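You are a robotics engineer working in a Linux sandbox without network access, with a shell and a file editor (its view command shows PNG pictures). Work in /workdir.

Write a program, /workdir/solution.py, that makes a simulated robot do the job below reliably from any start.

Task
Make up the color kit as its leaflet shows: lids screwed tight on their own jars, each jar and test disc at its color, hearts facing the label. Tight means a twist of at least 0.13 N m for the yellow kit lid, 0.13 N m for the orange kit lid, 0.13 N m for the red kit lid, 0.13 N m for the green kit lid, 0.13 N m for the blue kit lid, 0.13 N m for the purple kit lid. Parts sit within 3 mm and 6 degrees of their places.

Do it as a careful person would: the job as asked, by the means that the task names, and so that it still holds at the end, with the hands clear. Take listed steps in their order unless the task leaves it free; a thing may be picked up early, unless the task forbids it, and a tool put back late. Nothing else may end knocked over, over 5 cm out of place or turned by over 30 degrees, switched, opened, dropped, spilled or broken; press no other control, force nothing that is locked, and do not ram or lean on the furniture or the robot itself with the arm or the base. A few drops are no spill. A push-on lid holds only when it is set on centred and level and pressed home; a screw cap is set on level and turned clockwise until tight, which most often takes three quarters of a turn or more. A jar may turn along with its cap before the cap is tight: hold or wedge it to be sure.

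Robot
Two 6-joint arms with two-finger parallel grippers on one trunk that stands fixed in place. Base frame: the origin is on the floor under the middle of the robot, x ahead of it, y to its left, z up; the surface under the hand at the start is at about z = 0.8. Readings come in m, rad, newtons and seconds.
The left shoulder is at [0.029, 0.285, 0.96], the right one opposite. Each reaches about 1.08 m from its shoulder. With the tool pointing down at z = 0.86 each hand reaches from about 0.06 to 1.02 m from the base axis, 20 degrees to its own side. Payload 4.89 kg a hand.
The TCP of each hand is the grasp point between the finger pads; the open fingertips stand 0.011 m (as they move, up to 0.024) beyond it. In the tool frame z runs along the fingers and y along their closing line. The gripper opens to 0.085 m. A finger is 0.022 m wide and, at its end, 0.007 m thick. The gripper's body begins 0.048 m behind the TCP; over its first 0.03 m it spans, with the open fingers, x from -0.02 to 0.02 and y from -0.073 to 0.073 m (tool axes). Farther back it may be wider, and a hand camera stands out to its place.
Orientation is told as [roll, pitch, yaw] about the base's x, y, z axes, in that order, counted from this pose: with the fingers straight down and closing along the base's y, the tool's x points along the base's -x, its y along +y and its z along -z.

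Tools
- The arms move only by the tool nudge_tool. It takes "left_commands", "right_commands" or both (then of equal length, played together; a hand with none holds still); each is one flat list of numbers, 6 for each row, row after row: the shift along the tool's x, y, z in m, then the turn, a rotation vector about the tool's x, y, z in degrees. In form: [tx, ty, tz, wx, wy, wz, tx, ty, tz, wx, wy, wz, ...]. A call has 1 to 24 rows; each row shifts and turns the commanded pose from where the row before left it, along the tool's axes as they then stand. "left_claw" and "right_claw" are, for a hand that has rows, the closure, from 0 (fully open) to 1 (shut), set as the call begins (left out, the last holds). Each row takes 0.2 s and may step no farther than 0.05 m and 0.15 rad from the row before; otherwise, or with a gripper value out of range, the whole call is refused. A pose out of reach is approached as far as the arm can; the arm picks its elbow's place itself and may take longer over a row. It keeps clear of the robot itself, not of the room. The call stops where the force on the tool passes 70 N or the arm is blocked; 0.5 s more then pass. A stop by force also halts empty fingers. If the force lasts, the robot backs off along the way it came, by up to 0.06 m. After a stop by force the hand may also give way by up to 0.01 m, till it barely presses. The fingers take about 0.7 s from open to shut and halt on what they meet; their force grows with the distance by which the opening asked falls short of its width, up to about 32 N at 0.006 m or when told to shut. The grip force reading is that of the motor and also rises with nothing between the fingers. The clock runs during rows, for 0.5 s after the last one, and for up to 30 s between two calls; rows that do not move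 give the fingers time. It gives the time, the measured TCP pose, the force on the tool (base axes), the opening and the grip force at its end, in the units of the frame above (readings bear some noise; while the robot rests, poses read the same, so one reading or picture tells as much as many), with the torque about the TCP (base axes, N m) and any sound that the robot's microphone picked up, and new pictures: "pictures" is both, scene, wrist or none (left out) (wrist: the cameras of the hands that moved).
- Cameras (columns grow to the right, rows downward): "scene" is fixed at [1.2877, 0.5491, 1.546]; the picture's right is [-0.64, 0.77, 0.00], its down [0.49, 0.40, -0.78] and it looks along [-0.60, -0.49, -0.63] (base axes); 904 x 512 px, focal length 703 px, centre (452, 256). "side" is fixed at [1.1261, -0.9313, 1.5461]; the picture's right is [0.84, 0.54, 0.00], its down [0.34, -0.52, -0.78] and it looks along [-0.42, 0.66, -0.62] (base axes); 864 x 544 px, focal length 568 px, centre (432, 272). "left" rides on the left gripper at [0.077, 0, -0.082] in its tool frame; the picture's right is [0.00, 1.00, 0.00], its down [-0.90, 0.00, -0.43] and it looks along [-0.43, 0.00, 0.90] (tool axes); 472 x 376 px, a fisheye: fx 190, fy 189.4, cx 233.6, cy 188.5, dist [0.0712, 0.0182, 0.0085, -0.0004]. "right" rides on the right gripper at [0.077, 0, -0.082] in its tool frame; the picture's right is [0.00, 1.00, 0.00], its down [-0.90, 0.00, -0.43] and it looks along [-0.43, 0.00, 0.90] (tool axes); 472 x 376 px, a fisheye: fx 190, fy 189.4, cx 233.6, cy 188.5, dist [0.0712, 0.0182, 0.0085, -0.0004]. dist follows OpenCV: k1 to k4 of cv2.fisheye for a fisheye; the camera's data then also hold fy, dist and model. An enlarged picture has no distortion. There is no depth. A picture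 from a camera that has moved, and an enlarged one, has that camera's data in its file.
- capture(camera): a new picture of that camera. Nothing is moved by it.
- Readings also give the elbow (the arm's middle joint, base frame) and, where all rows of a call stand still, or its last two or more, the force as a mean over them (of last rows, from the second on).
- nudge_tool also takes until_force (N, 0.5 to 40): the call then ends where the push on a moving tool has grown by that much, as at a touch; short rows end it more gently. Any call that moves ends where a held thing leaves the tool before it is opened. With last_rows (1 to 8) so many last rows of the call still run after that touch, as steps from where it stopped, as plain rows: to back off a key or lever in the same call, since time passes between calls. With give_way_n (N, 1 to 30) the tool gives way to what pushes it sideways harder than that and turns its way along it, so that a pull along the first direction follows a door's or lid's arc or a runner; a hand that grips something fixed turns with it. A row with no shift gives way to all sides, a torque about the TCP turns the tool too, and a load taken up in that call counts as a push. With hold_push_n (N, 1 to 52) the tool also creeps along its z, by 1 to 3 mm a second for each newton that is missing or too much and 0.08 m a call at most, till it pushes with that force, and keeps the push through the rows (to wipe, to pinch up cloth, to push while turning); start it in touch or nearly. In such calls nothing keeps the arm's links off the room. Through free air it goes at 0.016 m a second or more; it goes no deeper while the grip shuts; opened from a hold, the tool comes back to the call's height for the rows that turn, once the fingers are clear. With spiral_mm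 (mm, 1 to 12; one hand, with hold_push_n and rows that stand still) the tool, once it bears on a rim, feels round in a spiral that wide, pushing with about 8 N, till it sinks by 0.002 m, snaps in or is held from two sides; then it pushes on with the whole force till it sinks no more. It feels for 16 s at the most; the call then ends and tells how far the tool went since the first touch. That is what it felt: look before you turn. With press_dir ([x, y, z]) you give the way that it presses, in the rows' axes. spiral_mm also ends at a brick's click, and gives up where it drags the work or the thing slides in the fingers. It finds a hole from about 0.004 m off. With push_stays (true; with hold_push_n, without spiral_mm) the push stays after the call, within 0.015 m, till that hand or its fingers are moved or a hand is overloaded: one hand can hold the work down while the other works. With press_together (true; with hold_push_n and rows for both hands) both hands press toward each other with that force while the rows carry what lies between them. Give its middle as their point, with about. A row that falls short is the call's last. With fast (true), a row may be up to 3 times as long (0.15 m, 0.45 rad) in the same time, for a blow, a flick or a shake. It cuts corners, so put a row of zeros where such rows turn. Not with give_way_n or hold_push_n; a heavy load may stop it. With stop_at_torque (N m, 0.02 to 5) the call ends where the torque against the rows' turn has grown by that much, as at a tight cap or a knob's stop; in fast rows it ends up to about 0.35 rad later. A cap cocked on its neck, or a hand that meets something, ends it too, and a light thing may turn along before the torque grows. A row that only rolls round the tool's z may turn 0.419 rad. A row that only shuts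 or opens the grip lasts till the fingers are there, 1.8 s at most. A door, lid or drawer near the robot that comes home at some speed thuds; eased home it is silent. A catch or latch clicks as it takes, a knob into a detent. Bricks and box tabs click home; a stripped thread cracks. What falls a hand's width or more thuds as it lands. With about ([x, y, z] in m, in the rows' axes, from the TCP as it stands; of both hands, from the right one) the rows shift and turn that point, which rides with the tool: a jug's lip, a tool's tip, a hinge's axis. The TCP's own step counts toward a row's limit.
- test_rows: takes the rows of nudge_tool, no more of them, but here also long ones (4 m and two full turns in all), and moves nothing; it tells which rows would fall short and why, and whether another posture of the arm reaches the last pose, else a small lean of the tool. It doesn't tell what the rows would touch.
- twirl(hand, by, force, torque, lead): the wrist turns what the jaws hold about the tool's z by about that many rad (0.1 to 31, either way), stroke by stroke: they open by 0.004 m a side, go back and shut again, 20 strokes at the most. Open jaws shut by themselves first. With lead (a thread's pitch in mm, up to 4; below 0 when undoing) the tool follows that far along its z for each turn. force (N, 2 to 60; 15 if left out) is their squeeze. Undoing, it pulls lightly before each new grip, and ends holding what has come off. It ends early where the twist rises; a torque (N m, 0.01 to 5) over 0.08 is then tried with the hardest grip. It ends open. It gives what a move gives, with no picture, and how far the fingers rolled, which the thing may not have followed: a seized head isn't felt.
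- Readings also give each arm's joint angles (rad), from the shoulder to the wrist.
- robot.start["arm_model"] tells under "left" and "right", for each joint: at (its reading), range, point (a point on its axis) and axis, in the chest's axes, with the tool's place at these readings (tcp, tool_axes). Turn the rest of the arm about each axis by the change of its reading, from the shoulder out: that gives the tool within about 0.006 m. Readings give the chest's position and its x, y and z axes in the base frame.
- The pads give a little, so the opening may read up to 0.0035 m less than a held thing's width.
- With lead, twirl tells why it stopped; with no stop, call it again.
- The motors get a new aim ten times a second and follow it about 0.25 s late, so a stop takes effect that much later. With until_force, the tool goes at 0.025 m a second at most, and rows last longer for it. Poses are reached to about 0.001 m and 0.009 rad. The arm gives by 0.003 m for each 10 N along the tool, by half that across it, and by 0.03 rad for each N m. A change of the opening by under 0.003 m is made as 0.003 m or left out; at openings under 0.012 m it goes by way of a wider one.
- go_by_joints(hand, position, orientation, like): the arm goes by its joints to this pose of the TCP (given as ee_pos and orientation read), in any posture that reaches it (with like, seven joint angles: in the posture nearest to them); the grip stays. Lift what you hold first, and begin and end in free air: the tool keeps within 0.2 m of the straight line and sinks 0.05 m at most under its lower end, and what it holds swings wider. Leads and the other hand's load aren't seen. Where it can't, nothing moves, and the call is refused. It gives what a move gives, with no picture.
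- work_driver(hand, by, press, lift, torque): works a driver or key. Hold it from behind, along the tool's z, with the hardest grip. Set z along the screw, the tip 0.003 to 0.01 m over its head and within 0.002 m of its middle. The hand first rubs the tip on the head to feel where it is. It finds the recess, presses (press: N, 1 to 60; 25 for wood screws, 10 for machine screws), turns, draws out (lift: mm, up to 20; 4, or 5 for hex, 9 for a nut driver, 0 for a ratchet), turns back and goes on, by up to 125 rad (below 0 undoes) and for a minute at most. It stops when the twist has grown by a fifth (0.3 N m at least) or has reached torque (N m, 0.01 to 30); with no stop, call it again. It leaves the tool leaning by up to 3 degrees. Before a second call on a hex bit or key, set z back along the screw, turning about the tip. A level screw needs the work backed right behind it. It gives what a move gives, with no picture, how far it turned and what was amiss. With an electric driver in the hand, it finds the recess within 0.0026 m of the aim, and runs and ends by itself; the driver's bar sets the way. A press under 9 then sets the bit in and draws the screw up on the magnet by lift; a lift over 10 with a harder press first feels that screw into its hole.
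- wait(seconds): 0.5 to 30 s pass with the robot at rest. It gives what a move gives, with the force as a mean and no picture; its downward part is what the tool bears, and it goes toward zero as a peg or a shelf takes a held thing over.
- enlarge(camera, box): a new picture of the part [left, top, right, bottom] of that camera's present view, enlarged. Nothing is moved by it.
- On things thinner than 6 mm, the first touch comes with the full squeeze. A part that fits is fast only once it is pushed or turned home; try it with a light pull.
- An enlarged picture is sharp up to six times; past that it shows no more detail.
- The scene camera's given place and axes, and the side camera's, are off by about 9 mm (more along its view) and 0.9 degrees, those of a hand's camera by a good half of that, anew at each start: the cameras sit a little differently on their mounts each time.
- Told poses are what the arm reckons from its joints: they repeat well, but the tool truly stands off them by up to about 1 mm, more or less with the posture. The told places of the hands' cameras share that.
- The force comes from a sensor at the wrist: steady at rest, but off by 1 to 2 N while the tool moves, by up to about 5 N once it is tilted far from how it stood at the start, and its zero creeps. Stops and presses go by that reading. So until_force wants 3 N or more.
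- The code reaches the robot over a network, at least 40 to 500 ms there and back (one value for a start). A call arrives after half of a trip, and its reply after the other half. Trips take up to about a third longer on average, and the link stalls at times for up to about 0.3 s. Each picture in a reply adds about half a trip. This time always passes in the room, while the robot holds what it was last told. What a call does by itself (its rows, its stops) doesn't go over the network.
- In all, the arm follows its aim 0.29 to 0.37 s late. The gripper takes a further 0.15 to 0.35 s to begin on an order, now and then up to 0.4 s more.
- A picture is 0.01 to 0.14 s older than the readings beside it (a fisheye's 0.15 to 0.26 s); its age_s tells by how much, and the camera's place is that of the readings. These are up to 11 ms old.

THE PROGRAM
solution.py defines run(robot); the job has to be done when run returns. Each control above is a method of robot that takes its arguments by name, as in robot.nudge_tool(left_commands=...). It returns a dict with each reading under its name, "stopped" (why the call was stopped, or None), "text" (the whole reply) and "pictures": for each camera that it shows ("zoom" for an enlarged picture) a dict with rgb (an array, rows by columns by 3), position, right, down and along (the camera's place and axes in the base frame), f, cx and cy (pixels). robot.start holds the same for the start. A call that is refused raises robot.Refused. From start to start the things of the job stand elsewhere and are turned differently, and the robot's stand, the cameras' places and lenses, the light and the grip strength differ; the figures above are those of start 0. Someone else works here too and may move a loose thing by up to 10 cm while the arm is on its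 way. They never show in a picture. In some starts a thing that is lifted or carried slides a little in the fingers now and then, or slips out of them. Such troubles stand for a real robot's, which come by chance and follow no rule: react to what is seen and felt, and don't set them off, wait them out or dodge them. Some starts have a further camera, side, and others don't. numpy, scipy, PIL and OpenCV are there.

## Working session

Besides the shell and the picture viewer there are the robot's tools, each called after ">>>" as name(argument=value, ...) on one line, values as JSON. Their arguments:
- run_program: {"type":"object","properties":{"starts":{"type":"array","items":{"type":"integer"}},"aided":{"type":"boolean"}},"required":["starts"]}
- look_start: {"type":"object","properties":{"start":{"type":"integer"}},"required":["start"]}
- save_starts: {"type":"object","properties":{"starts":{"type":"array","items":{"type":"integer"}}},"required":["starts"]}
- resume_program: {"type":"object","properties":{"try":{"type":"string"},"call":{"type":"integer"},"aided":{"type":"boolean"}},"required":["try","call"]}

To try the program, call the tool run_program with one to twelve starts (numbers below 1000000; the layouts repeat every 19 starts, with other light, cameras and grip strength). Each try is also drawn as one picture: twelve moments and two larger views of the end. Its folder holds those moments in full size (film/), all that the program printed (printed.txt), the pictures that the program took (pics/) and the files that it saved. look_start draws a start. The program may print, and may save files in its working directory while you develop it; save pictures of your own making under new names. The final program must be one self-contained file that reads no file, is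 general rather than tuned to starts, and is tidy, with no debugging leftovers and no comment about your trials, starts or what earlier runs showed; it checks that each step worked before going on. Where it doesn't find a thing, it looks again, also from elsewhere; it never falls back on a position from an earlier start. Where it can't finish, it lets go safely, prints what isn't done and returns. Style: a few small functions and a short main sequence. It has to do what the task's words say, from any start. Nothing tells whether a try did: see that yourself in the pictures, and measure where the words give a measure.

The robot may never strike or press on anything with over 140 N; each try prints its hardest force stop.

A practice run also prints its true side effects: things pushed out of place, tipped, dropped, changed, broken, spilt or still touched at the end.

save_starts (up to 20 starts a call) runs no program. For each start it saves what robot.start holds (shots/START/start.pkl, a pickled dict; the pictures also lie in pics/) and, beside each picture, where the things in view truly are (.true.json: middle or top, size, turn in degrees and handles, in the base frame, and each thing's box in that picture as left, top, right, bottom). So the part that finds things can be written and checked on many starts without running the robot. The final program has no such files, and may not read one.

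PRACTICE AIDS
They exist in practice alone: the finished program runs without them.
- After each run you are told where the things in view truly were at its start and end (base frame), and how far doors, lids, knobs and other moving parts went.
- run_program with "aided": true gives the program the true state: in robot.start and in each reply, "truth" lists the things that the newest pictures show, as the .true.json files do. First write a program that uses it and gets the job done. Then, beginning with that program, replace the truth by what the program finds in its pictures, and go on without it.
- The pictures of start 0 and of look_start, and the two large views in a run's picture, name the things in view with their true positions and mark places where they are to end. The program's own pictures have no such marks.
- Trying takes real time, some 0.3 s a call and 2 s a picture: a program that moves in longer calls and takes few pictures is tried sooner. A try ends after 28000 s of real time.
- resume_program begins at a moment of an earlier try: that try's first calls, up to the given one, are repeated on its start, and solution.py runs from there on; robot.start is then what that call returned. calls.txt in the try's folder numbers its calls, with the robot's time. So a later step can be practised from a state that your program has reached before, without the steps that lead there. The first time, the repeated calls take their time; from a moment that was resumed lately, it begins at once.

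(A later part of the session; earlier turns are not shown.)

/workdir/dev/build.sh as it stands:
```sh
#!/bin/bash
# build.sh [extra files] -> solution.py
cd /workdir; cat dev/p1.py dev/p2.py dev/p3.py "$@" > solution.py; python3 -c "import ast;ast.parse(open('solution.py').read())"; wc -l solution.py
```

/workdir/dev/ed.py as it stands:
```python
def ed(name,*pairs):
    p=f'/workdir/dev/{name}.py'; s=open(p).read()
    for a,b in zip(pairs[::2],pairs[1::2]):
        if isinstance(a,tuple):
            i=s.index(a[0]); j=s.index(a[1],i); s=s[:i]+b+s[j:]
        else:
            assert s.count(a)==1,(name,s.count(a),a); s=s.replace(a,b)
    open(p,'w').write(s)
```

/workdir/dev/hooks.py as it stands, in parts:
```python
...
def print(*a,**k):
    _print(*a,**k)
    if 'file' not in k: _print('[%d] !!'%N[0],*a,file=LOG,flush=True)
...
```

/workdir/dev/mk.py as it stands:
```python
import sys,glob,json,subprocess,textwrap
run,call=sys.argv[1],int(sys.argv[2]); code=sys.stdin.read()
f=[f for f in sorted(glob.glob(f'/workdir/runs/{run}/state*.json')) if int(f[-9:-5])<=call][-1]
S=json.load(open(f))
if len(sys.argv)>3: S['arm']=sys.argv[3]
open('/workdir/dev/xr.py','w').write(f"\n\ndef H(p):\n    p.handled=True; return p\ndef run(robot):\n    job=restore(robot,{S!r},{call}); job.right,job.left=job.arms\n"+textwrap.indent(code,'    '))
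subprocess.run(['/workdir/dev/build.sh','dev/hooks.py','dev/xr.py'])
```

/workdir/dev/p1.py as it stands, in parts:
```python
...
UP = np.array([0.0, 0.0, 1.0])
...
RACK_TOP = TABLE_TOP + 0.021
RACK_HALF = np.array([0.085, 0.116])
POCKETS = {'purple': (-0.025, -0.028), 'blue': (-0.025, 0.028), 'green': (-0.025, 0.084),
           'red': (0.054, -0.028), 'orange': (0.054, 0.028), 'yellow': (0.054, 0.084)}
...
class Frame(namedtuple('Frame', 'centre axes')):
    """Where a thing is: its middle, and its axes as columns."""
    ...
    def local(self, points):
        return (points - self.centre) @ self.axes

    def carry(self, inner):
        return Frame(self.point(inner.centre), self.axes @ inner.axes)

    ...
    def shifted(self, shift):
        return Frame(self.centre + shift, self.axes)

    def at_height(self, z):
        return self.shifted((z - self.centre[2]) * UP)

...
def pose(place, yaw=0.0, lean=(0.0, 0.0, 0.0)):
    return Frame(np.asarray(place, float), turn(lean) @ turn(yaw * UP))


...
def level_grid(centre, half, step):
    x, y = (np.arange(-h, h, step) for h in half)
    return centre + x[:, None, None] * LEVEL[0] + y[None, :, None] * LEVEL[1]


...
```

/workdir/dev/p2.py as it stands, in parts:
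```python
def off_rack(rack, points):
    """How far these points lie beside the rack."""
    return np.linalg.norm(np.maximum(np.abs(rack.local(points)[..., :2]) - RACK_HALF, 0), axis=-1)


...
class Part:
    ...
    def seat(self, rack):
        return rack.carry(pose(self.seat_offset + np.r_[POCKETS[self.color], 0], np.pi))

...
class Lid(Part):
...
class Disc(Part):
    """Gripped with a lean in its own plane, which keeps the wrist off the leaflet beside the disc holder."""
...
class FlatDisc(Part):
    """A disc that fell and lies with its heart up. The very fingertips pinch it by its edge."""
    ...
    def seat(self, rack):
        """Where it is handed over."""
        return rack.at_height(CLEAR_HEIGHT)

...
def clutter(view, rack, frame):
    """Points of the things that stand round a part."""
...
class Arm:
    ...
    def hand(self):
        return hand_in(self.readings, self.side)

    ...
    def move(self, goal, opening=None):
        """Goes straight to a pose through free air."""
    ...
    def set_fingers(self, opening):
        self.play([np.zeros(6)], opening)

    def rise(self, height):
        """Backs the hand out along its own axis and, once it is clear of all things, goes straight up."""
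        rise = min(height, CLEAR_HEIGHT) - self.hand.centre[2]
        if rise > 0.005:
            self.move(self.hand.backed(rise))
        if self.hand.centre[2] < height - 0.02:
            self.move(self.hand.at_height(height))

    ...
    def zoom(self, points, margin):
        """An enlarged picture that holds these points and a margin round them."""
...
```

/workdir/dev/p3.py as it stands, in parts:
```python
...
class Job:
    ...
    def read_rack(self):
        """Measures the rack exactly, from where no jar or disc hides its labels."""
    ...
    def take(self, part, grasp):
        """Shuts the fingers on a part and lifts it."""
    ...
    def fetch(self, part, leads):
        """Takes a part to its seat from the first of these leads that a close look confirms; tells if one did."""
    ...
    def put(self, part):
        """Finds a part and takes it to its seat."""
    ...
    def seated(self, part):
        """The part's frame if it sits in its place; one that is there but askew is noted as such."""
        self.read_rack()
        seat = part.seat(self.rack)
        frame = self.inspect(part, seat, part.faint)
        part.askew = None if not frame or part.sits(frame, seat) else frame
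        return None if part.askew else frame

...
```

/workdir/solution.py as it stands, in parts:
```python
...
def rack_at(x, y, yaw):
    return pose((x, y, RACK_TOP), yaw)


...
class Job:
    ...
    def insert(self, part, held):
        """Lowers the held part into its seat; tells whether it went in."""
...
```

```bash
cd /workdir; cat runs/027_start38/log.txt | cut -c1-220 | sed -n 1,140p
```

```text
[500]   rack [634.7, 46.9, 821.0] y-1.5 t0.0 ([0.634, 0.046, 0.813], -91.0)
[510]   sight 2.6 [702.0, -231.7, 826.7] y177.9 t6.1 roll 6.1 lean 0.4 ('true', [701.0, -232.0, 826.0], -90.0, 6)
[511]   sight 0.1 [625.1, -128.4, 826.7] y-175.4 t0.3 roll -0.0 lean -0.3 ('true', [701.0, -232.0, 826.0], -90.0, 6)
[512]   sight 0.1 [625.1, -215.5, 826.7] y-177.3 t0.0 roll 0.0 lean -0.0 ('true', [701.0, -232.0, 826.0], -90.0, 6)
[515]   sight 2.8 [700.2, -231.5, 826.7] y179.9 t6.7 roll -0.1 lean 6.7 ('true', [701.0, -232.0, 826.0], -90.0, 6)
[515]   measure [700.2, -231.5, 826.7] y179.9 t6.7
[517]     l [4] [698.3, -215.4, 850.5] y89.8 t34.9 F [0.3, 0.5, 0.1] Tz -0.04 w 0.0134  
[518]     l [] [697.8, -216.1, 850.7] y89.8 t34.9 F [0.0, 0.8, -0.4] Tz -0.02 w 0.0016  
[519]   grasp left [698.5, -216.4, 849.5] y89.9 t34.9 reach 0.81
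[522]     l [] [664.4, 17.9, 900.0] y88.6 t35.2 F [0.0, 0.3, 0.1] Tz -0.01 w 0.0141  
[526]   rack [634.5, 46.8, 821.0] y-1.5 t0.0 ([0.634, 0.046, 0.813], -91.0)
[527] !! {'name': 'orange test disc', 'centre': [0.669, 0.001, 0.835], 'size': [0.032, 0.002, 0.032], 'yaw': -50.0, 'tilt': 34, 'foot_top_z': [0.817, 0.854]}
[527] == orange disc clock 956.4 real 82
[529]   rack [634.4, 46.9, 821.0] y-1.5 t0.0 ([0.634, 0.046, 0.813], -91.0)
[531]   sight 0.0 [650.7, 70.8, 827.7] y179.4 t0.0 roll -0.0 lean -0.0 ('true', [669.0, 1.0, 835.0], -50.0, 34)
[531]   seated orange disc False None
[536]   sight 0.1 [625.7, -125.3, 826.7] y-178.7 t7.9 roll 0.0 lean -7.9 ('true', [669.0, 1.0, 835.0], -50.0, 34)
[537]   sight 0.0 [623.3, -221.1, 826.7] y178.5 t0.2 roll 0.0 lean -0.2 ('true', [669.0, 1.0, 835.0], -50.0, 34)
[538]   sight 0.1 [633.7, 48.7, 826.7] y-176.7 t0.0 roll 0.0 lean -0.0 ('true', [669.0, 1.0, 835.0], -50.0, 34)
[539]   sight 1.3 [705.0, 86.3, 826.7] y-138.9 t8.4 roll 3.3 lean -7.7 ('true', [669.0, 1.0, 835.0], -50.0, 34)
[540]   sight 0.4 [678.5, 2.7, 826.7] y-40.0 t0.0 roll 0.0 lean -0.0 ('true', [669.0, 1.0, 835.0], -50.0, 34)
[543]   sight 0.5 [704.4, 82.7, 826.7] y-149.2 t0.0 roll -0.0 lean -0.0 ('true', [669.0, 1.0, 835.0], -50.0, 34)
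[543]   measure None
[549]   sight 1.8 [671.4, 8.4, 826.6] y-130.9 t8.5 roll -1.4 lean 8.4 ('true', [669.0, 1.0, 835.0], -50.0, 34)
[550]   sight 0.5 [691.4, 88.0, 826.7] y-96.4 t7.8 roll 0.1 lean 7.8 ('true', [669.0, 1.0, 835.0], -50.0, 34)
[551]   sight 0.1 [694.5, -229.4, 826.6] y179.2 t2.4 roll -0.0 lean -2.4 ('true', [669.0, 1.0, 835.0], -50.0, 34)
[552]   sight 0.2 [643.8, 52.0, 826.7] y-0.6 t7.5 roll 0.2 lean -7.5 ('true', [669.0, 1.0, 835.0], -50.0, 34)
[557]   rack [634.6, 47.0, 821.0] y-1.5 t0.0 ([0.634, 0.046, 0.813], -91.0)
[559]   sight 1.0 [677.2, 9.4, 826.8] y-135.9 t7.8 roll 0.3 lean 7.8 ('true', [669.0, 1.0, 835.0], -50.0, 34)
[559]   measure [677.2, 9.4, 826.8] y-135.9 t7.8
[561]     l [4] [657.7, 26.7, 864.5] y134.1 t34.8 F [0.1, -0.1, -0.2] Tz -0.02 w 0.0134 row 16 (): F by as much as was asked; th 
[561] !! orange disc: the fingers did not get it
[562]     l [] [657.9, 26.6, 864.9] y134.1 t34.8 F [0.1, 0.1, -0.3] Tz -0.02 w 0.0134  
[565]   rack [635.7, 45.8, 821.0] y-1.5 t0.0 ([0.636, 0.045, 0.813], -92.0)
[567]   sight 0.0 [652.1, 74.0, 827.7] y-177.2 t0.1 roll -0.0 lean 0.1 ('true', [670.0, 0.0, 835.0], -50.0, 34)
[567]   seated orange disc False None
[573]   sight 1.8 [672.4, 7.3, 826.6] y-131.2 t8.5 roll -1.5 lean 8.4 ('true', [670.0, 0.0, 835.0], -50.0, 34)
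[574]   sight 0.5 [692.5, 87.0, 826.7] y-95.9 t6.7 roll -0.2 lean 6.7 ('true', [670.0, 0.0, 835.0], -50.0, 34)
[575]   sight 0.1 [636.3, -121.0, 826.7] y-1.0 t0.9 roll -0.0 lean 0.9 ('true', [670.0, 0.0, 835.0], -50.0, 34)
[576]   sight 0.1 [635.2, -229.3, 826.7] y-4.2 t8.6 roll -0.3 lean -8.6 ('true', [670.0, 0.0, 835.0], -50.0, 34)
[577]   sight 0.1 [640.3, 52.1, 826.7] y-27.4 t0.1 roll -0.0 lean -0.1 ('true', [670.0, 0.0, 835.0], -50.0, 34)
[582]   rack [635.7, 46.1, 821.0] y-1.6 t0.0 ([0.636, 0.045, 0.813], -92.0)
[584]   sight 1.1 [678.3, 8.3, 826.8] y-136.6 t8.4 roll 0.4 lean 8.4 ('true', [670.0, 0.0, 835.0], -50.0, 34)
[584]   measure [678.3, 8.3, 826.8] y-136.6 t8.4
[586]     l [4] [659.6, 25.6, 865.1] y133.4 t34.7 F [-0.6, 0.6, 0.2] Tz 0.02 w 0.0109 row 16 (): F by as much as was asked; th 
[586] !! orange disc: the fingers did not get it
[587]     l [] [659.3, 25.6, 864.9] y133.3 t34.8 F [-1.1, -0.4, 1.8] Tz -0.02 w 0.0134  
[588] !! orange disc False
[593]   sight 0.7 [699.3, -122.0, 826.7] y179.2 t6.0 roll -0.0 lean 6.0 ('true', [700.0, -123.0, 826.0], -91.0, 6)
[599]   sight 2.9 [700.8, -121.8, 826.7] y179.6 t6.1 roll -6.0 lean 0.4 ('true', [700.0, -123.0, 826.0], -91.0, 6)
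[602]   sight 2.7 [700.7, -122.7, 826.5] y177.9 t2.2 roll -2.0 lean 0.8 ('true', [700.0, -123.0, 826.0], -91.0, 6)
[602]   measure [700.7, -122.7, 826.5] y177.9 t2.2
[604]     l [4] [700.3, -108.1, 849.0] y87.8 t33.0 F [0.4, 0.4, -0.4] Tz -0.02 w 0.0134  
[605]     l [] [700.5, -108.0, 849.1] y87.8 t33.0 F [1.2, 0.5, -0.1] Tz -0.02 w 0.0016  
[606]   grasp left [701.0, -108.3, 849.8] y87.9 t33.0 reach 0.76
[609]     l [] [625.3, 18.7, 900.8] y88.7 t35.1 F [0.3, 0.4, -0.4] Tz -0.04 w 0.0141  
[613]   rack [635.7, 46.0, 821.0] y-1.5 t0.0 ([0.636, 0.045, 0.813], -91.0)
[614] !! {'name': 'blue test disc', 'centre': [0.605, -0.018, 0.822], 'size': [0.032, 0.002, 0.032], 'yaw': -64.0, 'tilt': 90, 'foot_top_z': [0.821, 0.823]}
[614] == blue disc clock 1102.4 real 371
[616]   rack [635.7, 46.0, 821.0] y-1.6 t0.0 ([0.636, 0.045, 0.813], -91.0)
[618]   sight 0.0 [586.7, 78.7, 827.6] y170.5 t6.3 roll -0.4 lean -6.3 ('true', [605.0, -18.0, 822.0], -64.0, 90)
[618]   seated blue disc False None
[623]   sight 0.1 [562.7, 49.4, 826.8] y-177.5 t0.0 roll -0.0 lean -0.0 ('true', [605.0, -18.0, 822.0], -64.0, 90)
[628]   sight 0.2 [561.6, 52.8, 826.7] y-2.3 t0.1 roll 0.0 lean 0.1 ('true', [605.0, -18.0, 822.0], -64.0, 90)
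[629]   sight 0.5 [610.2, 83.5, 826.7] y-15.1 t0.1 roll -0.0 lean -0.1 ('true', [605.0, -18.0, 822.0], -64.0, 90)
[635]   sight 0.1 [564.7, 72.5, 826.7] y-164.6 t0.0 roll 0.0 lean -0.0 ('true', [605.0, -18.0, 822.0], -64.0, 90)
[636]   sight 0.2 [619.7, 63.5, 826.7] y137.4 t8.4 roll 3.2 lean 7.7 ('true', [605.0, -18.0, 822.0], -64.0, 90)
[639]   sight 0.4 [614.1, 63.5, 826.7] y-2.5 t0.1 roll 0.0 lean -0.1 ('true', [605.0, -18.0, 822.0], -64.0, 90)
[640]   sight 0.1 [562.0, 78.1, 826.7] y0.9 t0.5 roll -0.0 lean 0.5 ('true', [605.0, -18.0, 822.0], -64.0, 90)
[641]     l [] [655.7, 81.9, 1050.0] y157.3 t0.6 F [0.4, -0.3, 0.1] Tz 0.01 w 0.0704  ['left hand out of reach, approached as far as the arm can: row 10 (row 10: joint 6 at its end (1 is at the shou']
[643]   sight 0.5 [596.0, 80.3, 826.7] y-24.7 t0.0 roll -0.0 lean -0.0 ('true', [605.0, -18.0, 822.0], -64.0, 90)
[643]   measure None
[645]   sight 0.1 [611.3, 56.8, 826.7] y3.3 t0.1 roll 0.0 lean -0.1 ('true', [605.0, -18.0, 822.0], -64.0, 90)
[645]   measure None
[647]   sight 0.1 [573.4, 59.0, 826.8] y14.8 t0.1 roll -0.0 lean 0.1 ('true', [605.0, -18.0, 822.0], -64.0, 90)
[647]   measure None
[649]   sight 0.9 [626.3, 62.7, 826.7] y146.2 t4.4 roll 0.4 lean -4.4 ('true', [605.0, -18.0, 822.0], -64.0, 90)
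[649]   measure [626.3, 62.7, 826.7] y146.2 t4.4
[651]     l [4] [642.1, 83.8, 866.3] y56.0 t34.9 F [1.3, 0.1, 1.3] Tz -0.08 w 0.0141 row 15 (): F by as much as was asked; th 
[651] !! blue disc: the fingers did not get it
[652]     l [] [642.1, 83.9, 866.1] y56.0 t34.9 F [1.2, 0.3, 0.6] Tz -0.07 w 0.0141  
[655]   rack [636.1, 46.3, 821.0] y-1.5 t0.0 ([0.636, 0.045, 0.813], -91.0)
[657]   sight 0.0 [583.6, 73.2, 827.8] y-179.0 t0.0 roll 0.0 lean -0.0 ('true', [605.0, -18.0, 822.0], -64.0, 90)
[657]   seated blue disc False None
[662]   sight 0.1 [563.0, 48.9, 826.9] y-178.1 t0.2 roll 0.0 lean -0.2 ('true', [605.0, -18.0, 822.0], -64.0, 90)
[663]   sight 2.0 [622.9, 89.7, 826.8] y-126.5 t8.4 roll 2.8 lean -8.0 ('true', [605.0, -18.0, 822.0], -64.0, 90)
[666]   sight 1.5 [623.8, 85.5, 826.7] y-137.7 t0.0 roll -0.0 lean -0.0 ('true', [605.0, -18.0, 822.0], -64.0, 90)
[666]   measure [623.8, 85.5, 826.7] y-137.7 t0.0
[668]     l [4] [606.6, 104.9, 865.4] y132.1 t34.9 F [-0.1, 0.5, 1.1] Tz -0.01 w 0.0102 row 15 (): F by as much as was asked; th 
[668] !! blue disc: the fingers did not get it
[669]     l [] [606.5, 105.3, 865.8] y132.1 t34.9 F [-0.3, 1.9, 1.1] Tz 0.01 w 0.0144  
[670] !! blue disc False
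[674]   sight 3.0 [699.9, -178.3, 826.7] y178.3 t4.0 roll -4.0 lean 0.5 ('true', [699.0, -179.0, 826.0], -92.0, 6)
[675]   sight 0.1 [801.4, -174.2, 826.7] y94.7 t0.1 roll 0.0 lean -0.1 ('true', [699.0, -179.0, 826.0], -92.0, 6)
[678]   sight 3.0 [699.9, -178.6, 826.5] y177.1 t2.2 roll -2.0 lean 0.9 ('true', [699.0, -179.0, 826.0], -92.0, 6)
[678]   measure [699.9, -178.6, 826.5] y177.1 t2.2
[680]     l [4] [700.1, -165.2, 849.2] y87.4 t33.0 F [0.3, 0.5, -0.1] Tz -0.04 w 0.0141  
[681]     l [] [700.3, -165.1, 849.2] y87.4 t33.0 F [0.8, 0.2, 0.0] Tz -0.01 w 0.0016  
[682]   grasp left [700.4, -164.3, 849.9] y87.1 t33.0 reach 0.79
[685]     l [] [582.5, 132.2, 899.2] y88.3 t35.2 F [0.1, 0.9, -0.3] Tz -0.02 w 0.0141  
[689]   rack [635.8, 45.9, 821.0] y-1.5 t0.0 ([0.636, 0.045, 0.813], -91.0)
[690] !! {'name': 'green test disc', 'centre': [0.565, 0.119, 0.822], 'size': [0.032, 0.002, 0.032], 'yaw': -90.0, 'tilt': 90, 'foot_top_z': [0.821, 0.823]}
[690] == green disc clock 1227.2 real 635
[692]   rack [635.7, 45.9, 821.0] y-1.5 t0.0 ([0.636, 0.045, 0.813], -91.0)
[694]   sight 0.0 [576.1, 131.9, 827.7] y178.1 t0.0 roll 0.0 lean 0.0 ('true', [565.0, 119.0, 822.0], -90.0, 90)
[694]   seated green disc False None
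[699]   sight 0.1 [803.5, -165.5, 826.7] y74.9 t0.2 roll -0.0 lean -0.2 ('true', [565.0, 119.0, 822.0], -90.0, 90)
[704]   sight 0.1 [722.7, -301.7, 826.7] y147.9 t0.1 roll 0.0 lean -0.1 ('true', [565.0, 119.0, 822.0], -90.0, 90)
[705]   sight 0.1 [620.0, 138.9, 826.7] y179.1 t0.2 roll 0.0 lean 0.2 ('true', [565.0, 119.0, 822.0], -90.0, 90)
[711]   sight 0.0 [615.3, 118.7, 826.8] y89.0 t7.8 roll -1.2 lean 7.7 ('true', [565.0, 119.0, 822.0], -90.0, 90)
[714]   sight 0.2 [608.7, 114.5, 826.7] y68.1 t0.3 roll -0.1 lean 0.3 ('true', [565.0, 119.0, 822.0], -90.0, 90)
[715]   sight 0.1 [617.2, 121.2, 826.7] y153.6 t5.4 roll 0.8 lean 5.4 ('true', [565.0, 119.0, 822.0], -90.0, 90)
[718]   sight 0.3 [607.2, 114.8, 826.7] y74.7 t0.1 roll 0.0 lean -0.1 ('true', [565.0, 119.0, 822.0], -90.0, 90)
[718]   measure None
[727]   sight 0.0 [719.5, -297.6, 821.2] y120.2 t0.3  ('true', [565.0, 119.0, 822.0], -90.0, 90)
[728]   sight 2.0 [612.4, 125.7, 848.2] y-84.3 t1.2  ('true', [565.0, 119.0, 822.0], -90.0, 90)
[733]   rack [635.7, 46.1, 821.0] y-1.5 t0.0 ([0.636, 0.045, 0.813], -91.0)
[735]   sight 2.2 [607.8, 131.1, 848.2] y177.5 t1.0  ('true', [565.0, 119.0, 822.0], -90.0, 90)
[737]   sight 1.8 [609.4, 127.8, 848.1] y-130.8 t1.3  ('true', [565.0, 119.0, 822.0], -90.0, 90)
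[737]   measure [612.4, 131.1, 841.8] y177.5 t1.0
[739]     l [4] [612.6, 130.8, 854.8] y59.9 t1.1 F [0.3, 0.2, 0.7] Tz 0.01 w 0.0413  
[741]     l [] [611.4, 131.8, 867.3] y59.9 t0.8 F [-3.3, 1.9, 7.5] Tz 0.01 w 0.0  
[741] !! green disc: the fingers did not get it
[742]     l [] [611.6, 131.7, 867.7] y59.9 t0.9 F [-0.3, -0.3, 1.9] Tz 0.01 w 0.0141  
[745]   rack [642.3, 41.1, 821.0] y-3.1 t0.0 ([0.642, 0.04, 0.813], -93.0)
[747]   sight 0.0 [584.9, 127.7, 827.7] y176.5 t0.0 roll -0.0 lean 0.0 ('true', [572.0, 116.0, 822.0], -91.0, 90)
[747]   seated green disc False None
[753]   sight 0.1 [721.2, -301.9, 826.7] y156.7 t0.0 roll 0.0 lean -0.0 ('true', [572.0, 116.0, 822.0], -91.0, 90)
[754]   sight 0.1 [627.1, 134.5, 826.7] y4.8 t7.7 roll 0.0 lean -7.7 ('true', [572.0, 116.0, 822.0], -91.0, 90)
[760]   sight 0.1 [803.7, -180.1, 826.7] y-85.9 t8.6 roll 0.6 lean -8.6 ('true', [572.0, 116.0, 822.0], -91.0, 90)
[764]   sight 0.0 [624.2, 113.1, 826.7] y81.6 t0.1 roll 0.0 lean -0.1 ('true', [572.0, 116.0, 822.0], -91.0, 90)
[767]   sight 0.3 [618.6, 111.2, 826.7] y73.1 t8.3 roll -3.3 lean 7.7 ('true', [572.0, 116.0, 822.0], -91.0, 90)
[768]   sight 0.1 [626.6, 115.8, 826.7] y157.8 t0.1 roll -0.0 lean -0.1 ('true', [572.0, 116.0, 822.0], -91.0, 90)
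[771]   sight 0.3 [618.5, 109.3, 826.7] y81.0 t0.0 roll -0.0 lean 0.0 ('true', [572.0, 116.0, 822.0], -91.0, 90)
[771]   measure None
[777]   sight 0.0 [718.9, -296.9, 822.4] y119.0 t0.2  ('true', [572.0, 116.0, 822.0], -91.0, 90)
[778]   sight 2.0 [622.1, 120.3, 848.2] y-85.2 t1.3  ('true', [572.0, 116.0, 822.0], -91.0, 90)
[783]   rack [642.0, 41.5, 821.0] y-3.2 t0.0 ([0.642, 0.04, 0.813], -93.0)
[785]   sight 2.2 [617.3, 126.1, 848.2] y176.1 t0.9  ('true', [572.0, 116.0, 822.0], -91.0, 90)
[787]   sight 1.7 [618.9, 122.9, 847.7] y-131.4 t1.3  ('true', [572.0, 116.0, 822.0], -91.0, 90)
```

```bash
cd /workdir/dev; python3 - <<'E'
from ed import ed
ed('p2',"""def off_rack(rack, points):
    \"\"\"How far these points lie beside the rack.\"\"\"
    return np.linalg.norm(np.maximum(np.abs(rack.local(points)[..., :2]) - RACK_HALF, 0), axis=-1)
""","""def off_rack(rack, points):
    \"\"\"How far these points lie beside the rack.\"\"\"
    return np.linalg.norm(np.maximum(np.abs(rack.local(points)[..., :2]) - RACK_HALF, 0), axis=-1)


def off_pockets(rack, points):
    \"\"\"How far these points lie from the middle of the nearest pocket.\"\"\"
    return np.linalg.norm(rack.local(points)[..., None, :2] - list(POCKETS.values()), axis=-1).min(-1)
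""",
"""    points = level_grid(frame.at_height(RACK_TOP).centre, (0.09, 0.09), 0.003).reshape(1, -1, 3)""",
"""    points = level_grid(frame.at_height(RACK_TOP).centre, (0.09, 0.09), 0.003)""",
"""cdist(rack.local(points)[0, :, :2], list(POCKETS.values())).min(1)[None] < Lid.width / 2""",
"""off_pockets(rack, points) < Lid.width / 2""",
"""    margin, play, lift, floor = 0.04, 0.015, 0.05, 0.0
""","""    margin, play, lift, floor = 0.04, 0.015, 0.05, 0.0
    core, pocket_gap = 1, 0.0
""",
"""    good_score, faint, play = 0.18, 0.13, 0.012
""","""    good_score, faint, play, pocket_gap = 0.18, 0.13, 0.012, 0.027
""",
"""(0.822, 0.807, 0.845), 0.818, ((18, 26), (38, 42))""","""(0.822, 0.807), 0.818, ((20, 26), (38, 42))""",
"""    good_score, play, floor = 0.3, 0.009, 0.0006
""","""    good_score, play, floor = 0.3, 0.009, 0.0006
    core, pocket_gap = 20, Disc.pocket_gap
""",
"""-1, 1, -1)
        for patch in sorted""","""-1, 1, -1)
        mask = cv2.morphologyEx(mask, cv2.MORPH_OPEN, cv2.getStructuringElement(cv2.MORPH_ELLIPSE, (part.core,) * 2))
        for patch in sorted""")
ed('p3',"""                fits.append((frame, suits * score))""","""                fits.append((frame, suits * score * (off_pockets(self.rack, frame.centre) >= part.pocket_gap)))""")
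E
cd /workdir; python3 dev/mk.py 025_start38 496 left <<'E'
job.read_rack()
normal=job.transfer
for color,f in (('blue',0.6),('green',0.95)):
    part=Disc(color)
    def transfer(part,grasp,held,f=f):
        job.take(part,grasp); arm=job.arm
        goal=part.seat(job.rack).carry(held).shifted(part.lift*UP); arm.rise(goal.centre[2])
        arm.move(Frame(arm.hand.centre+f*(goal.centre-arm.hand.centre),goal.axes)); arm.set_fingers(0.014); arm.rise(0.95)
    job.transfer=transfer
    job.put(part)
    job.transfer=normal
    job.read_rack(); job.arm.zoom(job.rack.centre+(0,-0.05,0),0.17)
    t=LAST.get(color+' test disc'); print(t)
    if t['tilt']<80: continue
    flat=FlatDisc(part); rough=pose(t['centre'])
    for k in range(2):
        try:
            print(job.fetch(flat,[(rough,clutter(job.arm.view,job.rack,rough))])); print('seated',bool(job.seated(part))); break
        except Trouble as e:
            print(e); job.arm.set_fingers(0.04); job.arm.rise(0.92)
            job.read_rack(); job.arm.zoom(job.rack.centre+(0,-0.05,0),0.17)
            t=LAST.get(color+' test disc'); print(t); rough=pose(t['centre'])
E
```

```text
1308 solution.py
```

>>> resume_program(try="025_start38", call=496, aided=true)

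```text
start 38: the program ran to its end; ended at 1033 s after 75 calls; force stops 0; side effects: none; picture: runs/028_start38/film.png
truly, at the start (base frame, m): color kit rack middle [0.627, 0.05, 0.813], turned -90.0 degrees; yellow kit jar middle [0.647, 0.31, 0.82], turned 30.0 degrees; yellow test disc middle [0.638, -0.233, 0.826], turned -90.0 degrees; orange kit jar middle [0.726, 0.208, 0.82], turned 30.0 degrees; orange test disc middle [0.698, -0.233, 0.826], turned -90.0 degrees; red kit jar middle [0.627, 0.375, 0.82], turned -90.0 degrees; red test disc middle [0.638, -0.123, 0.826], turned -90.0 degrees; green kit jar middle [0.745, 0.378, 0.817], turned -6.0 degrees; green test disc middle [0.698, -0.178, 0.826], turned -90.0 degrees; blue kit jar middle [0.627, 0.231, 0.82], turned -90.0 degrees; blue test disc middle [0.698, -0.123, 0.826], turned -90.0 degrees; purple kit jar middle [0.738, 0.291, 0.819], turned -59.0 degrees; purple test disc middle [0.638, -0.178, 0.826], turned -90.0 degrees; green kit bottle middle [0.725, -0.311, 0.834], turned -45.0 degrees; graphite block middle [0.587, -0.302, 0.812], turned -87.0 degrees; yellow kit lid middle [0.511, -0.111, 0.809], turned 4.0 degrees
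truly, at the end (base frame, m): color kit rack middle [0.634, 0.046, 0.813], turned -91.0 degrees; yellow kit jar middle [0.691, 0.128, 0.828], turned -76.0 degrees; yellow test disc middle [0.638, -0.232, 0.826], turned -90.0 degrees; orange kit jar middle [0.69, 0.072, 0.828], turned -46.0 degrees; orange test disc middle [0.698, -0.232, 0.826], turned -90.0 degrees; red kit jar middle [0.688, 0.016, 0.828], turned 140.0 degrees; red test disc middle [0.638, -0.123, 0.826], turned -90.0 degrees; green kit jar middle [0.612, 0.13, 0.828], turned -15.0 degrees; green test disc middle [0.58, 0.118, 0.837], turned -92.0 degrees; blue kit jar middle [0.611, 0.074, 0.828], turned -140.0 degrees; blue test disc middle [0.653, -0.028, 0.822], turned 169.0 degrees; purple kit jar middle [0.609, 0.018, 0.828], turned -122.0 degrees; purple test disc middle [0.638, -0.177, 0.826], turned -90.0 degrees; green kit bottle middle [0.728, -0.31, 0.834], turned -45.0 degrees; graphite block middle [0.59, -0.301, 0.812], turned -87.0 degrees; yellow kit lid middle [0.691, 0.128, 0.839], turned 155.0 degrees
{'name': 'blue test disc', 'centre': [0.647, -0.028, 0.822], 'size': [0.032, 0.002, 0.032], 'yaw': 166.0, 'tilt': 90, 'foot_top_z': [0.821, 0.823]}
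the fingers did not get it
{'name': 'blue test disc', 'centre': [0.652, -0.029, 0.822], 'size': [0.032, 0.002, 0.032], 'yaw': 168.0, 'tilt': 90, 'foot_top_z': [0.821, 0.823]}
the fingers did not get it
{'name': 'blue test disc', 'centre': [0.653, -0.028, 0.822], 'size': [0.032, 0.002, 0.032], 'yaw': 169.0, 'tilt': 90, 'foot_top_z': [0.821, 0.823]}
{'name': 'green test disc', 'centre': [0.58, 0.118, 0.837], 'size': [0.032, 0.002, 0.032], 'yaw': -92.0, 'tilt': 1, 'foot_top_z': [0.821, 0.853]}
```

```bash
cd /workdir; cat runs/028_start38/log.txt | cut -c1-230 | sed -n 1,140p
```

```text
[500]   rack [634.7, 46.9, 821.0] y-1.5 t0.0 ([0.634, 0.046, 0.813], -91.0)
[510]   sight 3.0 [702.0, -120.8, 826.6] y-179.3 t4.0 roll -4.0 lean 0.3 ('true', [701.0, -122.0, 826.0], -90.0, 6)
[513]   sight 2.7 [701.9, -121.8, 826.5] y178.4 t2.2 roll -2.0 lean 0.8 ('true', [701.0, -122.0, 826.0], -90.0, 6)
[513]   measure [701.9, -121.8, 826.5] y178.4 t2.2
[515]     l [4] [701.8, -107.9, 849.1] y88.4 t32.8 F [-0.1, 0.9, -0.4] Tz 0.02 w 0.0134  
[516]     l [] [702.1, -107.7, 849.3] y88.4 t32.8 F [0.8, 0.7, -0.4] Tz 0.04 w 0.0016  
[517]   grasp left [702.0, -107.5, 849.8] y88.4 t33.0 reach 0.76
[520]     l [] [625.4, 20.0, 900.4] y88.4 t35.1 F [0.1, 0.4, 0.0] Tz -0.03 w 0.0141  
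[524]   rack [634.6, 46.9, 821.0] y-1.5 t0.0 ([0.634, 0.046, 0.813], -91.0)
[525] !! {'name': 'blue test disc', 'centre': [0.647, -0.028, 0.822], 'size': [0.032, 0.002, 0.032], 'yaw': 166.0, 'tilt': 90, 'foot_top_z': [0.821, 0.823]}
[527]   sight 2.1 [646.3, -28.1, 821.2] y177.1 t0.2  ('true', [647.0, -28.0, 822.0], 166.0, 90)
[529]   sight 2.1 [646.9, -27.4, 820.7] y-131.1 t0.4  ('true', [647.0, -28.0, 822.0], 166.0, 90)
[529]   measure [646.1, -28.1, 821.4] y177.1 t0.2
[531]     l [4] [646.2, -28.2, 843.6] y89.7 t0.2 F [-0.1, 0.6, 1.4] Tz 0.02 w 0.0406 row 18 (): F by as much as was asked; th 
[533]     l [] [646.0, -28.8, 846.5] y89.7 t0.2 F [-1.4, -0.2, 6.9] Tz 0.02 w 0.0  
[533] !! the fingers did not get it
[534]     l [] [646.0, -28.7, 846.8] y89.7 t0.3 F [0.6, 0.4, 0.0] Tz 0.02 w 0.04  
[537]   rack [634.8, 46.9, 821.0] y-1.5 t0.0 ([0.634, 0.046, 0.813], -91.0)
[538] !! {'name': 'blue test disc', 'centre': [0.652, -0.029, 0.822], 'size': [0.032, 0.002, 0.032], 'yaw': 168.0, 'tilt': 90, 'foot_top_z': [0.821, 0.823]}
[540]   sight 2.1 [652.4, -28.0, 821.0] y176.4 t0.2  ('true', [652.0, -29.0, 822.0], 168.0, 90)
[542]   sight 2.2 [652.2, -28.1, 821.0] y-130.3 t0.4  ('true', [652.0, -29.0, 822.0], 168.0, 90)
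[542]   measure [652.3, -28.0, 821.2] y176.4 t0.2
[544]     l [4] [651.8, -28.1, 843.7] y-0.4 t0.4 F [-0.2, 0.2, 0.8] Tz 0.02 w 0.0406 row 18 (): F by as much as was asked; th 
[546]     l [] [651.9, -27.8, 846.4] y-0.4 t0.4 F [-0.6, 2.7, 6.5] Tz -0.01 w 0.0  
[546] !! the fingers did not get it
[547]     l [] [651.9, -27.9, 846.5] y-0.4 t0.5 F [0.1, 0.2, 0.0] Tz 0.0 w 0.04  
[550]   rack [634.5, 47.2, 821.0] y-1.5 t0.0 ([0.634, 0.046, 0.813], -91.0)
[551] !! {'name': 'blue test disc', 'centre': [0.653, -0.028, 0.822], 'size': [0.032, 0.002, 0.032], 'yaw': 169.0, 'tilt': 90, 'foot_top_z': [0.821, 0.823]}
[555]   sight 2.8 [703.3, -176.5, 826.6] y179.3 t0.8 roll 0.1 lean 0.8 ('true', [702.0, -177.0, 826.0], -91.0, 6)
[556]   sight 0.1 [802.9, -180.2, 826.7] y94.0 t0.0 roll -0.0 lean 0.0 ('true', [702.0, -177.0, 826.0], -91.0, 6)
[559]   sight 2.8 [701.4, -176.4, 826.7] y178.4 t7.1 roll 0.1 lean 7.1 ('true', [702.0, -177.0, 826.0], -91.0, 6)
[559]   measure [701.4, -176.4, 826.7] y178.4 t7.1
[561]     l [4] [699.8, -160.9, 849.4] y88.5 t34.9 F [0.1, 0.4, -0.2] Tz -0.01 w 0.0144  
[562]     l [] [699.8, -160.9, 849.5] y88.5 t34.9 F [-0.2, 0.8, -0.1] Tz 0.01 w 0.0016  
[563]   grasp left [700.0, -161.2, 849.5] y88.4 t35.0 reach 0.78
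[566]     l [] [580.3, 133.9, 900.1] y88.5 t35.0 F [0.3, 0.0, -0.3] Tz -0.04 w 0.0141  
[570]   rack [634.8, 46.7, 821.0] y-1.6 t0.0 ([0.634, 0.046, 0.813], -91.0)
[571] !! {'name': 'green test disc', 'centre': [0.58, 0.118, 0.837], 'size': [0.032, 0.002, 0.032], 'yaw': -92.0, 'tilt': 1, 'foot_top_z': [0.821, 0.853]}
```

```bash
cd /workdir/dev; for p in p1 p2 p3; do cp $p.py ${p}_flat.py; cp ${p}_026.py $p.py; done; for p in p1 p2 p3; do diff ${p}_flat.py $p.py; done
```

```text
8,12d7
< def off_pockets(rack, points):
<     """How far these points lie from the middle of the nearest pocket."""
<     return np.linalg.norm(rack.local(points)[..., None, :2] - list(POCKETS.values()), axis=-1).min(-1)
< 
< 
22,26d16
< def face_of(frame):
<     """The same frame with x and z exchanged."""
<     return Frame(frame.centre, facing(frame.axes[:, 0], frame.axis))
< 
< 
43d32
<     core, pocket_gap = 1, 0.0
137c126
<     good_score, faint, play, pocket_gap = 0.18, 0.13, 0.012, 0.027
---
>     good_score, faint, play = 0.18, 0.13, 0.012
169,190d157
< class FlatDisc(Part):
<     """A disc that fell and lies with its heart up. The very fingertips pinch it by its edge."""
<     outline = [(None, arc(0.01587, 0.001, 0, 359))]
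<     heights, patch_height, patch_size = (0.822, 0.807), 0.818, ((20, 26), (38, 42))
<     spread = (0.004, 0.004, 0.0013, 0.12, 0.12, 0.01)
<     good_score, play, floor = 0.3, 0.009, 0.0006
<     core, pocket_gap = 20, Disc.pocket_gap
<     width = 0.0317
<     grips = [grip((0, 0, -0.0006), width)]
< 
<     def __init__(self, upright):
<         super().__init__(upright.color)
<         self.upright, self.handled, self.misses = upright, True, upright.misses
< 
<     def seat(self, rack):
<         """Where it is handed over."""
<         return rack.at_height(CLEAR_HEIGHT)
< 
<     def confirm(self, view, frame):
<         return frame, np.interp(read_heart(view, face_of(frame))[1], (0.04, 0.12), (0.0, 1.0))
< 
< 
309d275
<         mask = cv2.morphologyEx(mask, cv2.MORPH_OPEN, cv2.getStructuringElement(cv2.MORPH_ELLIPSE, (part.core,) * 2))
322a289
>     taken = colored(view.sample(points))
324,326c291
<         taken = colored(view.sample(points)) | (off_rack(rack, points) == 0)
<     else:
<         taken = off_pockets(rack, points) < Lid.width / 2
---
>         taken |= off_rack(rack, points) == 0
393,395d357
< 
<     def holds(self, part):
<         return max(part.width - 0.004, 0.0005) < self.read('gripper_width') < part.width + 0.003
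14,16d13
<     def other(self, arm):
<         return self.right if arm is self.left else self.left
< 
20c17
<             self.other(arm).park()
---
>             next(other for other in self.arms if other is not arm).park()
88c85
<                 fits.append((frame, suits * score * (off_pockets(self.rack, frame.centre) >= part.pocket_gap)))
---
>                 fits.append((frame, suits * score))
155c152
<         touched = arm.feel((above, 0.004), (grasp, 0.004), (grasp.backed(-0.011 * bool(part.floor)), 0.002))
---
>         touched = arm.feel((above, 0.004), (grasp, 0.004), (grasp.backed(-2.5 * part.floor), 0.002))
160c157
<         if not arm.holds(part):
---
>         if not self.holds(part):
165a163,165
>     def holds(self, part):
>         return max(part.width - 0.004, 0.0005) < self.arm.read('gripper_width') < part.width + 0.003
> 
167c167
<         if not self.arm.holds(part):
---
>         if not self.holds(part):
203,221d202
<     def hand_over(self, flat):
<         """The other hand takes a held flat disc by its faces; returns that hand's pose in the disc's frame."""
<         giver, taker = self.arm, self.other(self.arm)
<         giver.travel(pose(flat.seat(self.rack).centre, taker.sign * np.pi / 2, (taker.sign * np.pi / 4, 0, 0)))
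<         self.check_hold(flat)
<         held = grip((0, 0, 0.0036), Disc.width, 90 * taker.sign)
<         grasp = face_of(giver.hand.shifted(-0.021 * giver.hand.axis)).carry(held)
<         taker.travel(grasp.backed(0.04), opening=0.02)
<         if not taker.feel((grasp, 0.004)):
<             taker.set_fingers(0)
<         free = giver if taker.holds(Disc) else taker
<         free.set_fingers(free.read('gripper_width') + 0.012)
<         free.move(free.hand.backed(0.07))
<         free.park()
<         if free is taker:
<             raise Trouble('the other hand did not get it')
<         self.arm = taker
<         return held
< 
226,227d206
<             if isinstance(part, FlatDisc):
<                 part, held = part.upright, self.hand_over(part)
231c210
<             if self.arm.holds(part):
---
>             if self.holds(part):
260,266c239
<         found = self.fetch(part, self.leads(part))
<         if not found and isinstance(part, Disc):
<             flat = FlatDisc(part)
<             found = self.fetch(flat, self.leads(flat))
<         if not found and isinstance(part, Bottle):
<             found = self.stand_up(part)
<         if not found:
---
>         if not (self.fetch(part, self.leads(part)) or isinstance(part, Bottle) and self.stand_up(part)):
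```

```bash
cd /workdir/dev; python3 - <<'E'
from ed import ed
ed('p2',"""- RACK_HALF, 0), axis=-1)
""","""- RACK_HALF, 0), axis=-1)


def off_pockets(rack, point):
    \"\"\"How far this point lies from the middle of the nearest pocket.\"\"\"
    return np.linalg.norm(rack.local(point)[:2] - list(POCKETS.values()), axis=1).min()
""",
"""    Its floor, if it has one, is how far below the grasp the open fingers touch what it lies on.
""","""    Its floor, if it has one, is how far below the grasp the open fingers touch what it lies on.
    What shows within its pocket gap of a pocket's middle is a jar or lid of its color, not the part.
""",
"""    margin, play, lift, floor = 0.04, 0.015, 0.05, 0.0
""","""    margin, play, lift, floor, pocket_gap = 0.04, 0.015, 0.05, 0.0, 0.0
""",
"""    good_score, faint, play = 0.18, 0.13, 0.012
""","""    good_score, faint, play, pocket_gap = 0.18, 0.13, 0.012, 0.025
""")
ed('p3',"""                fits.append((frame, suits * score))""","""                fits.append((frame, suits * score * (off_pockets(self.rack, frame.centre) >= part.pocket_gap)))""")
E
for p in p1 p2 p3; do cp $p.py ${p}_029.py; done
cd /workdir; dev/build.sh; awk 'length>120' solution.py | wc -l; python3 -m pyflakes solution.py 2>&1 | head; python3 - <<'E'
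import sys; sys.path.insert(0,'/workdir')
import solution as s, numpy as np
r=s.rack_at(0.63,0.04,0.1)
for c in s.POCKETS: print(c, round(s.off_pockets(r,s.Disc(c).seat(r).centre),4), round(s.off_pockets(r,s.Lid(c).seat(r).centre),4))
E
rm -rf __pycache__
```

```text
1144 solution.py
0
python3.13: No module named pyflakes
purple 0.037 0.0
blue 0.037 0.0
green 0.037 0.0
red 0.037 0.0
orange 0.037 0.0
yellow 0.037 0.0
```

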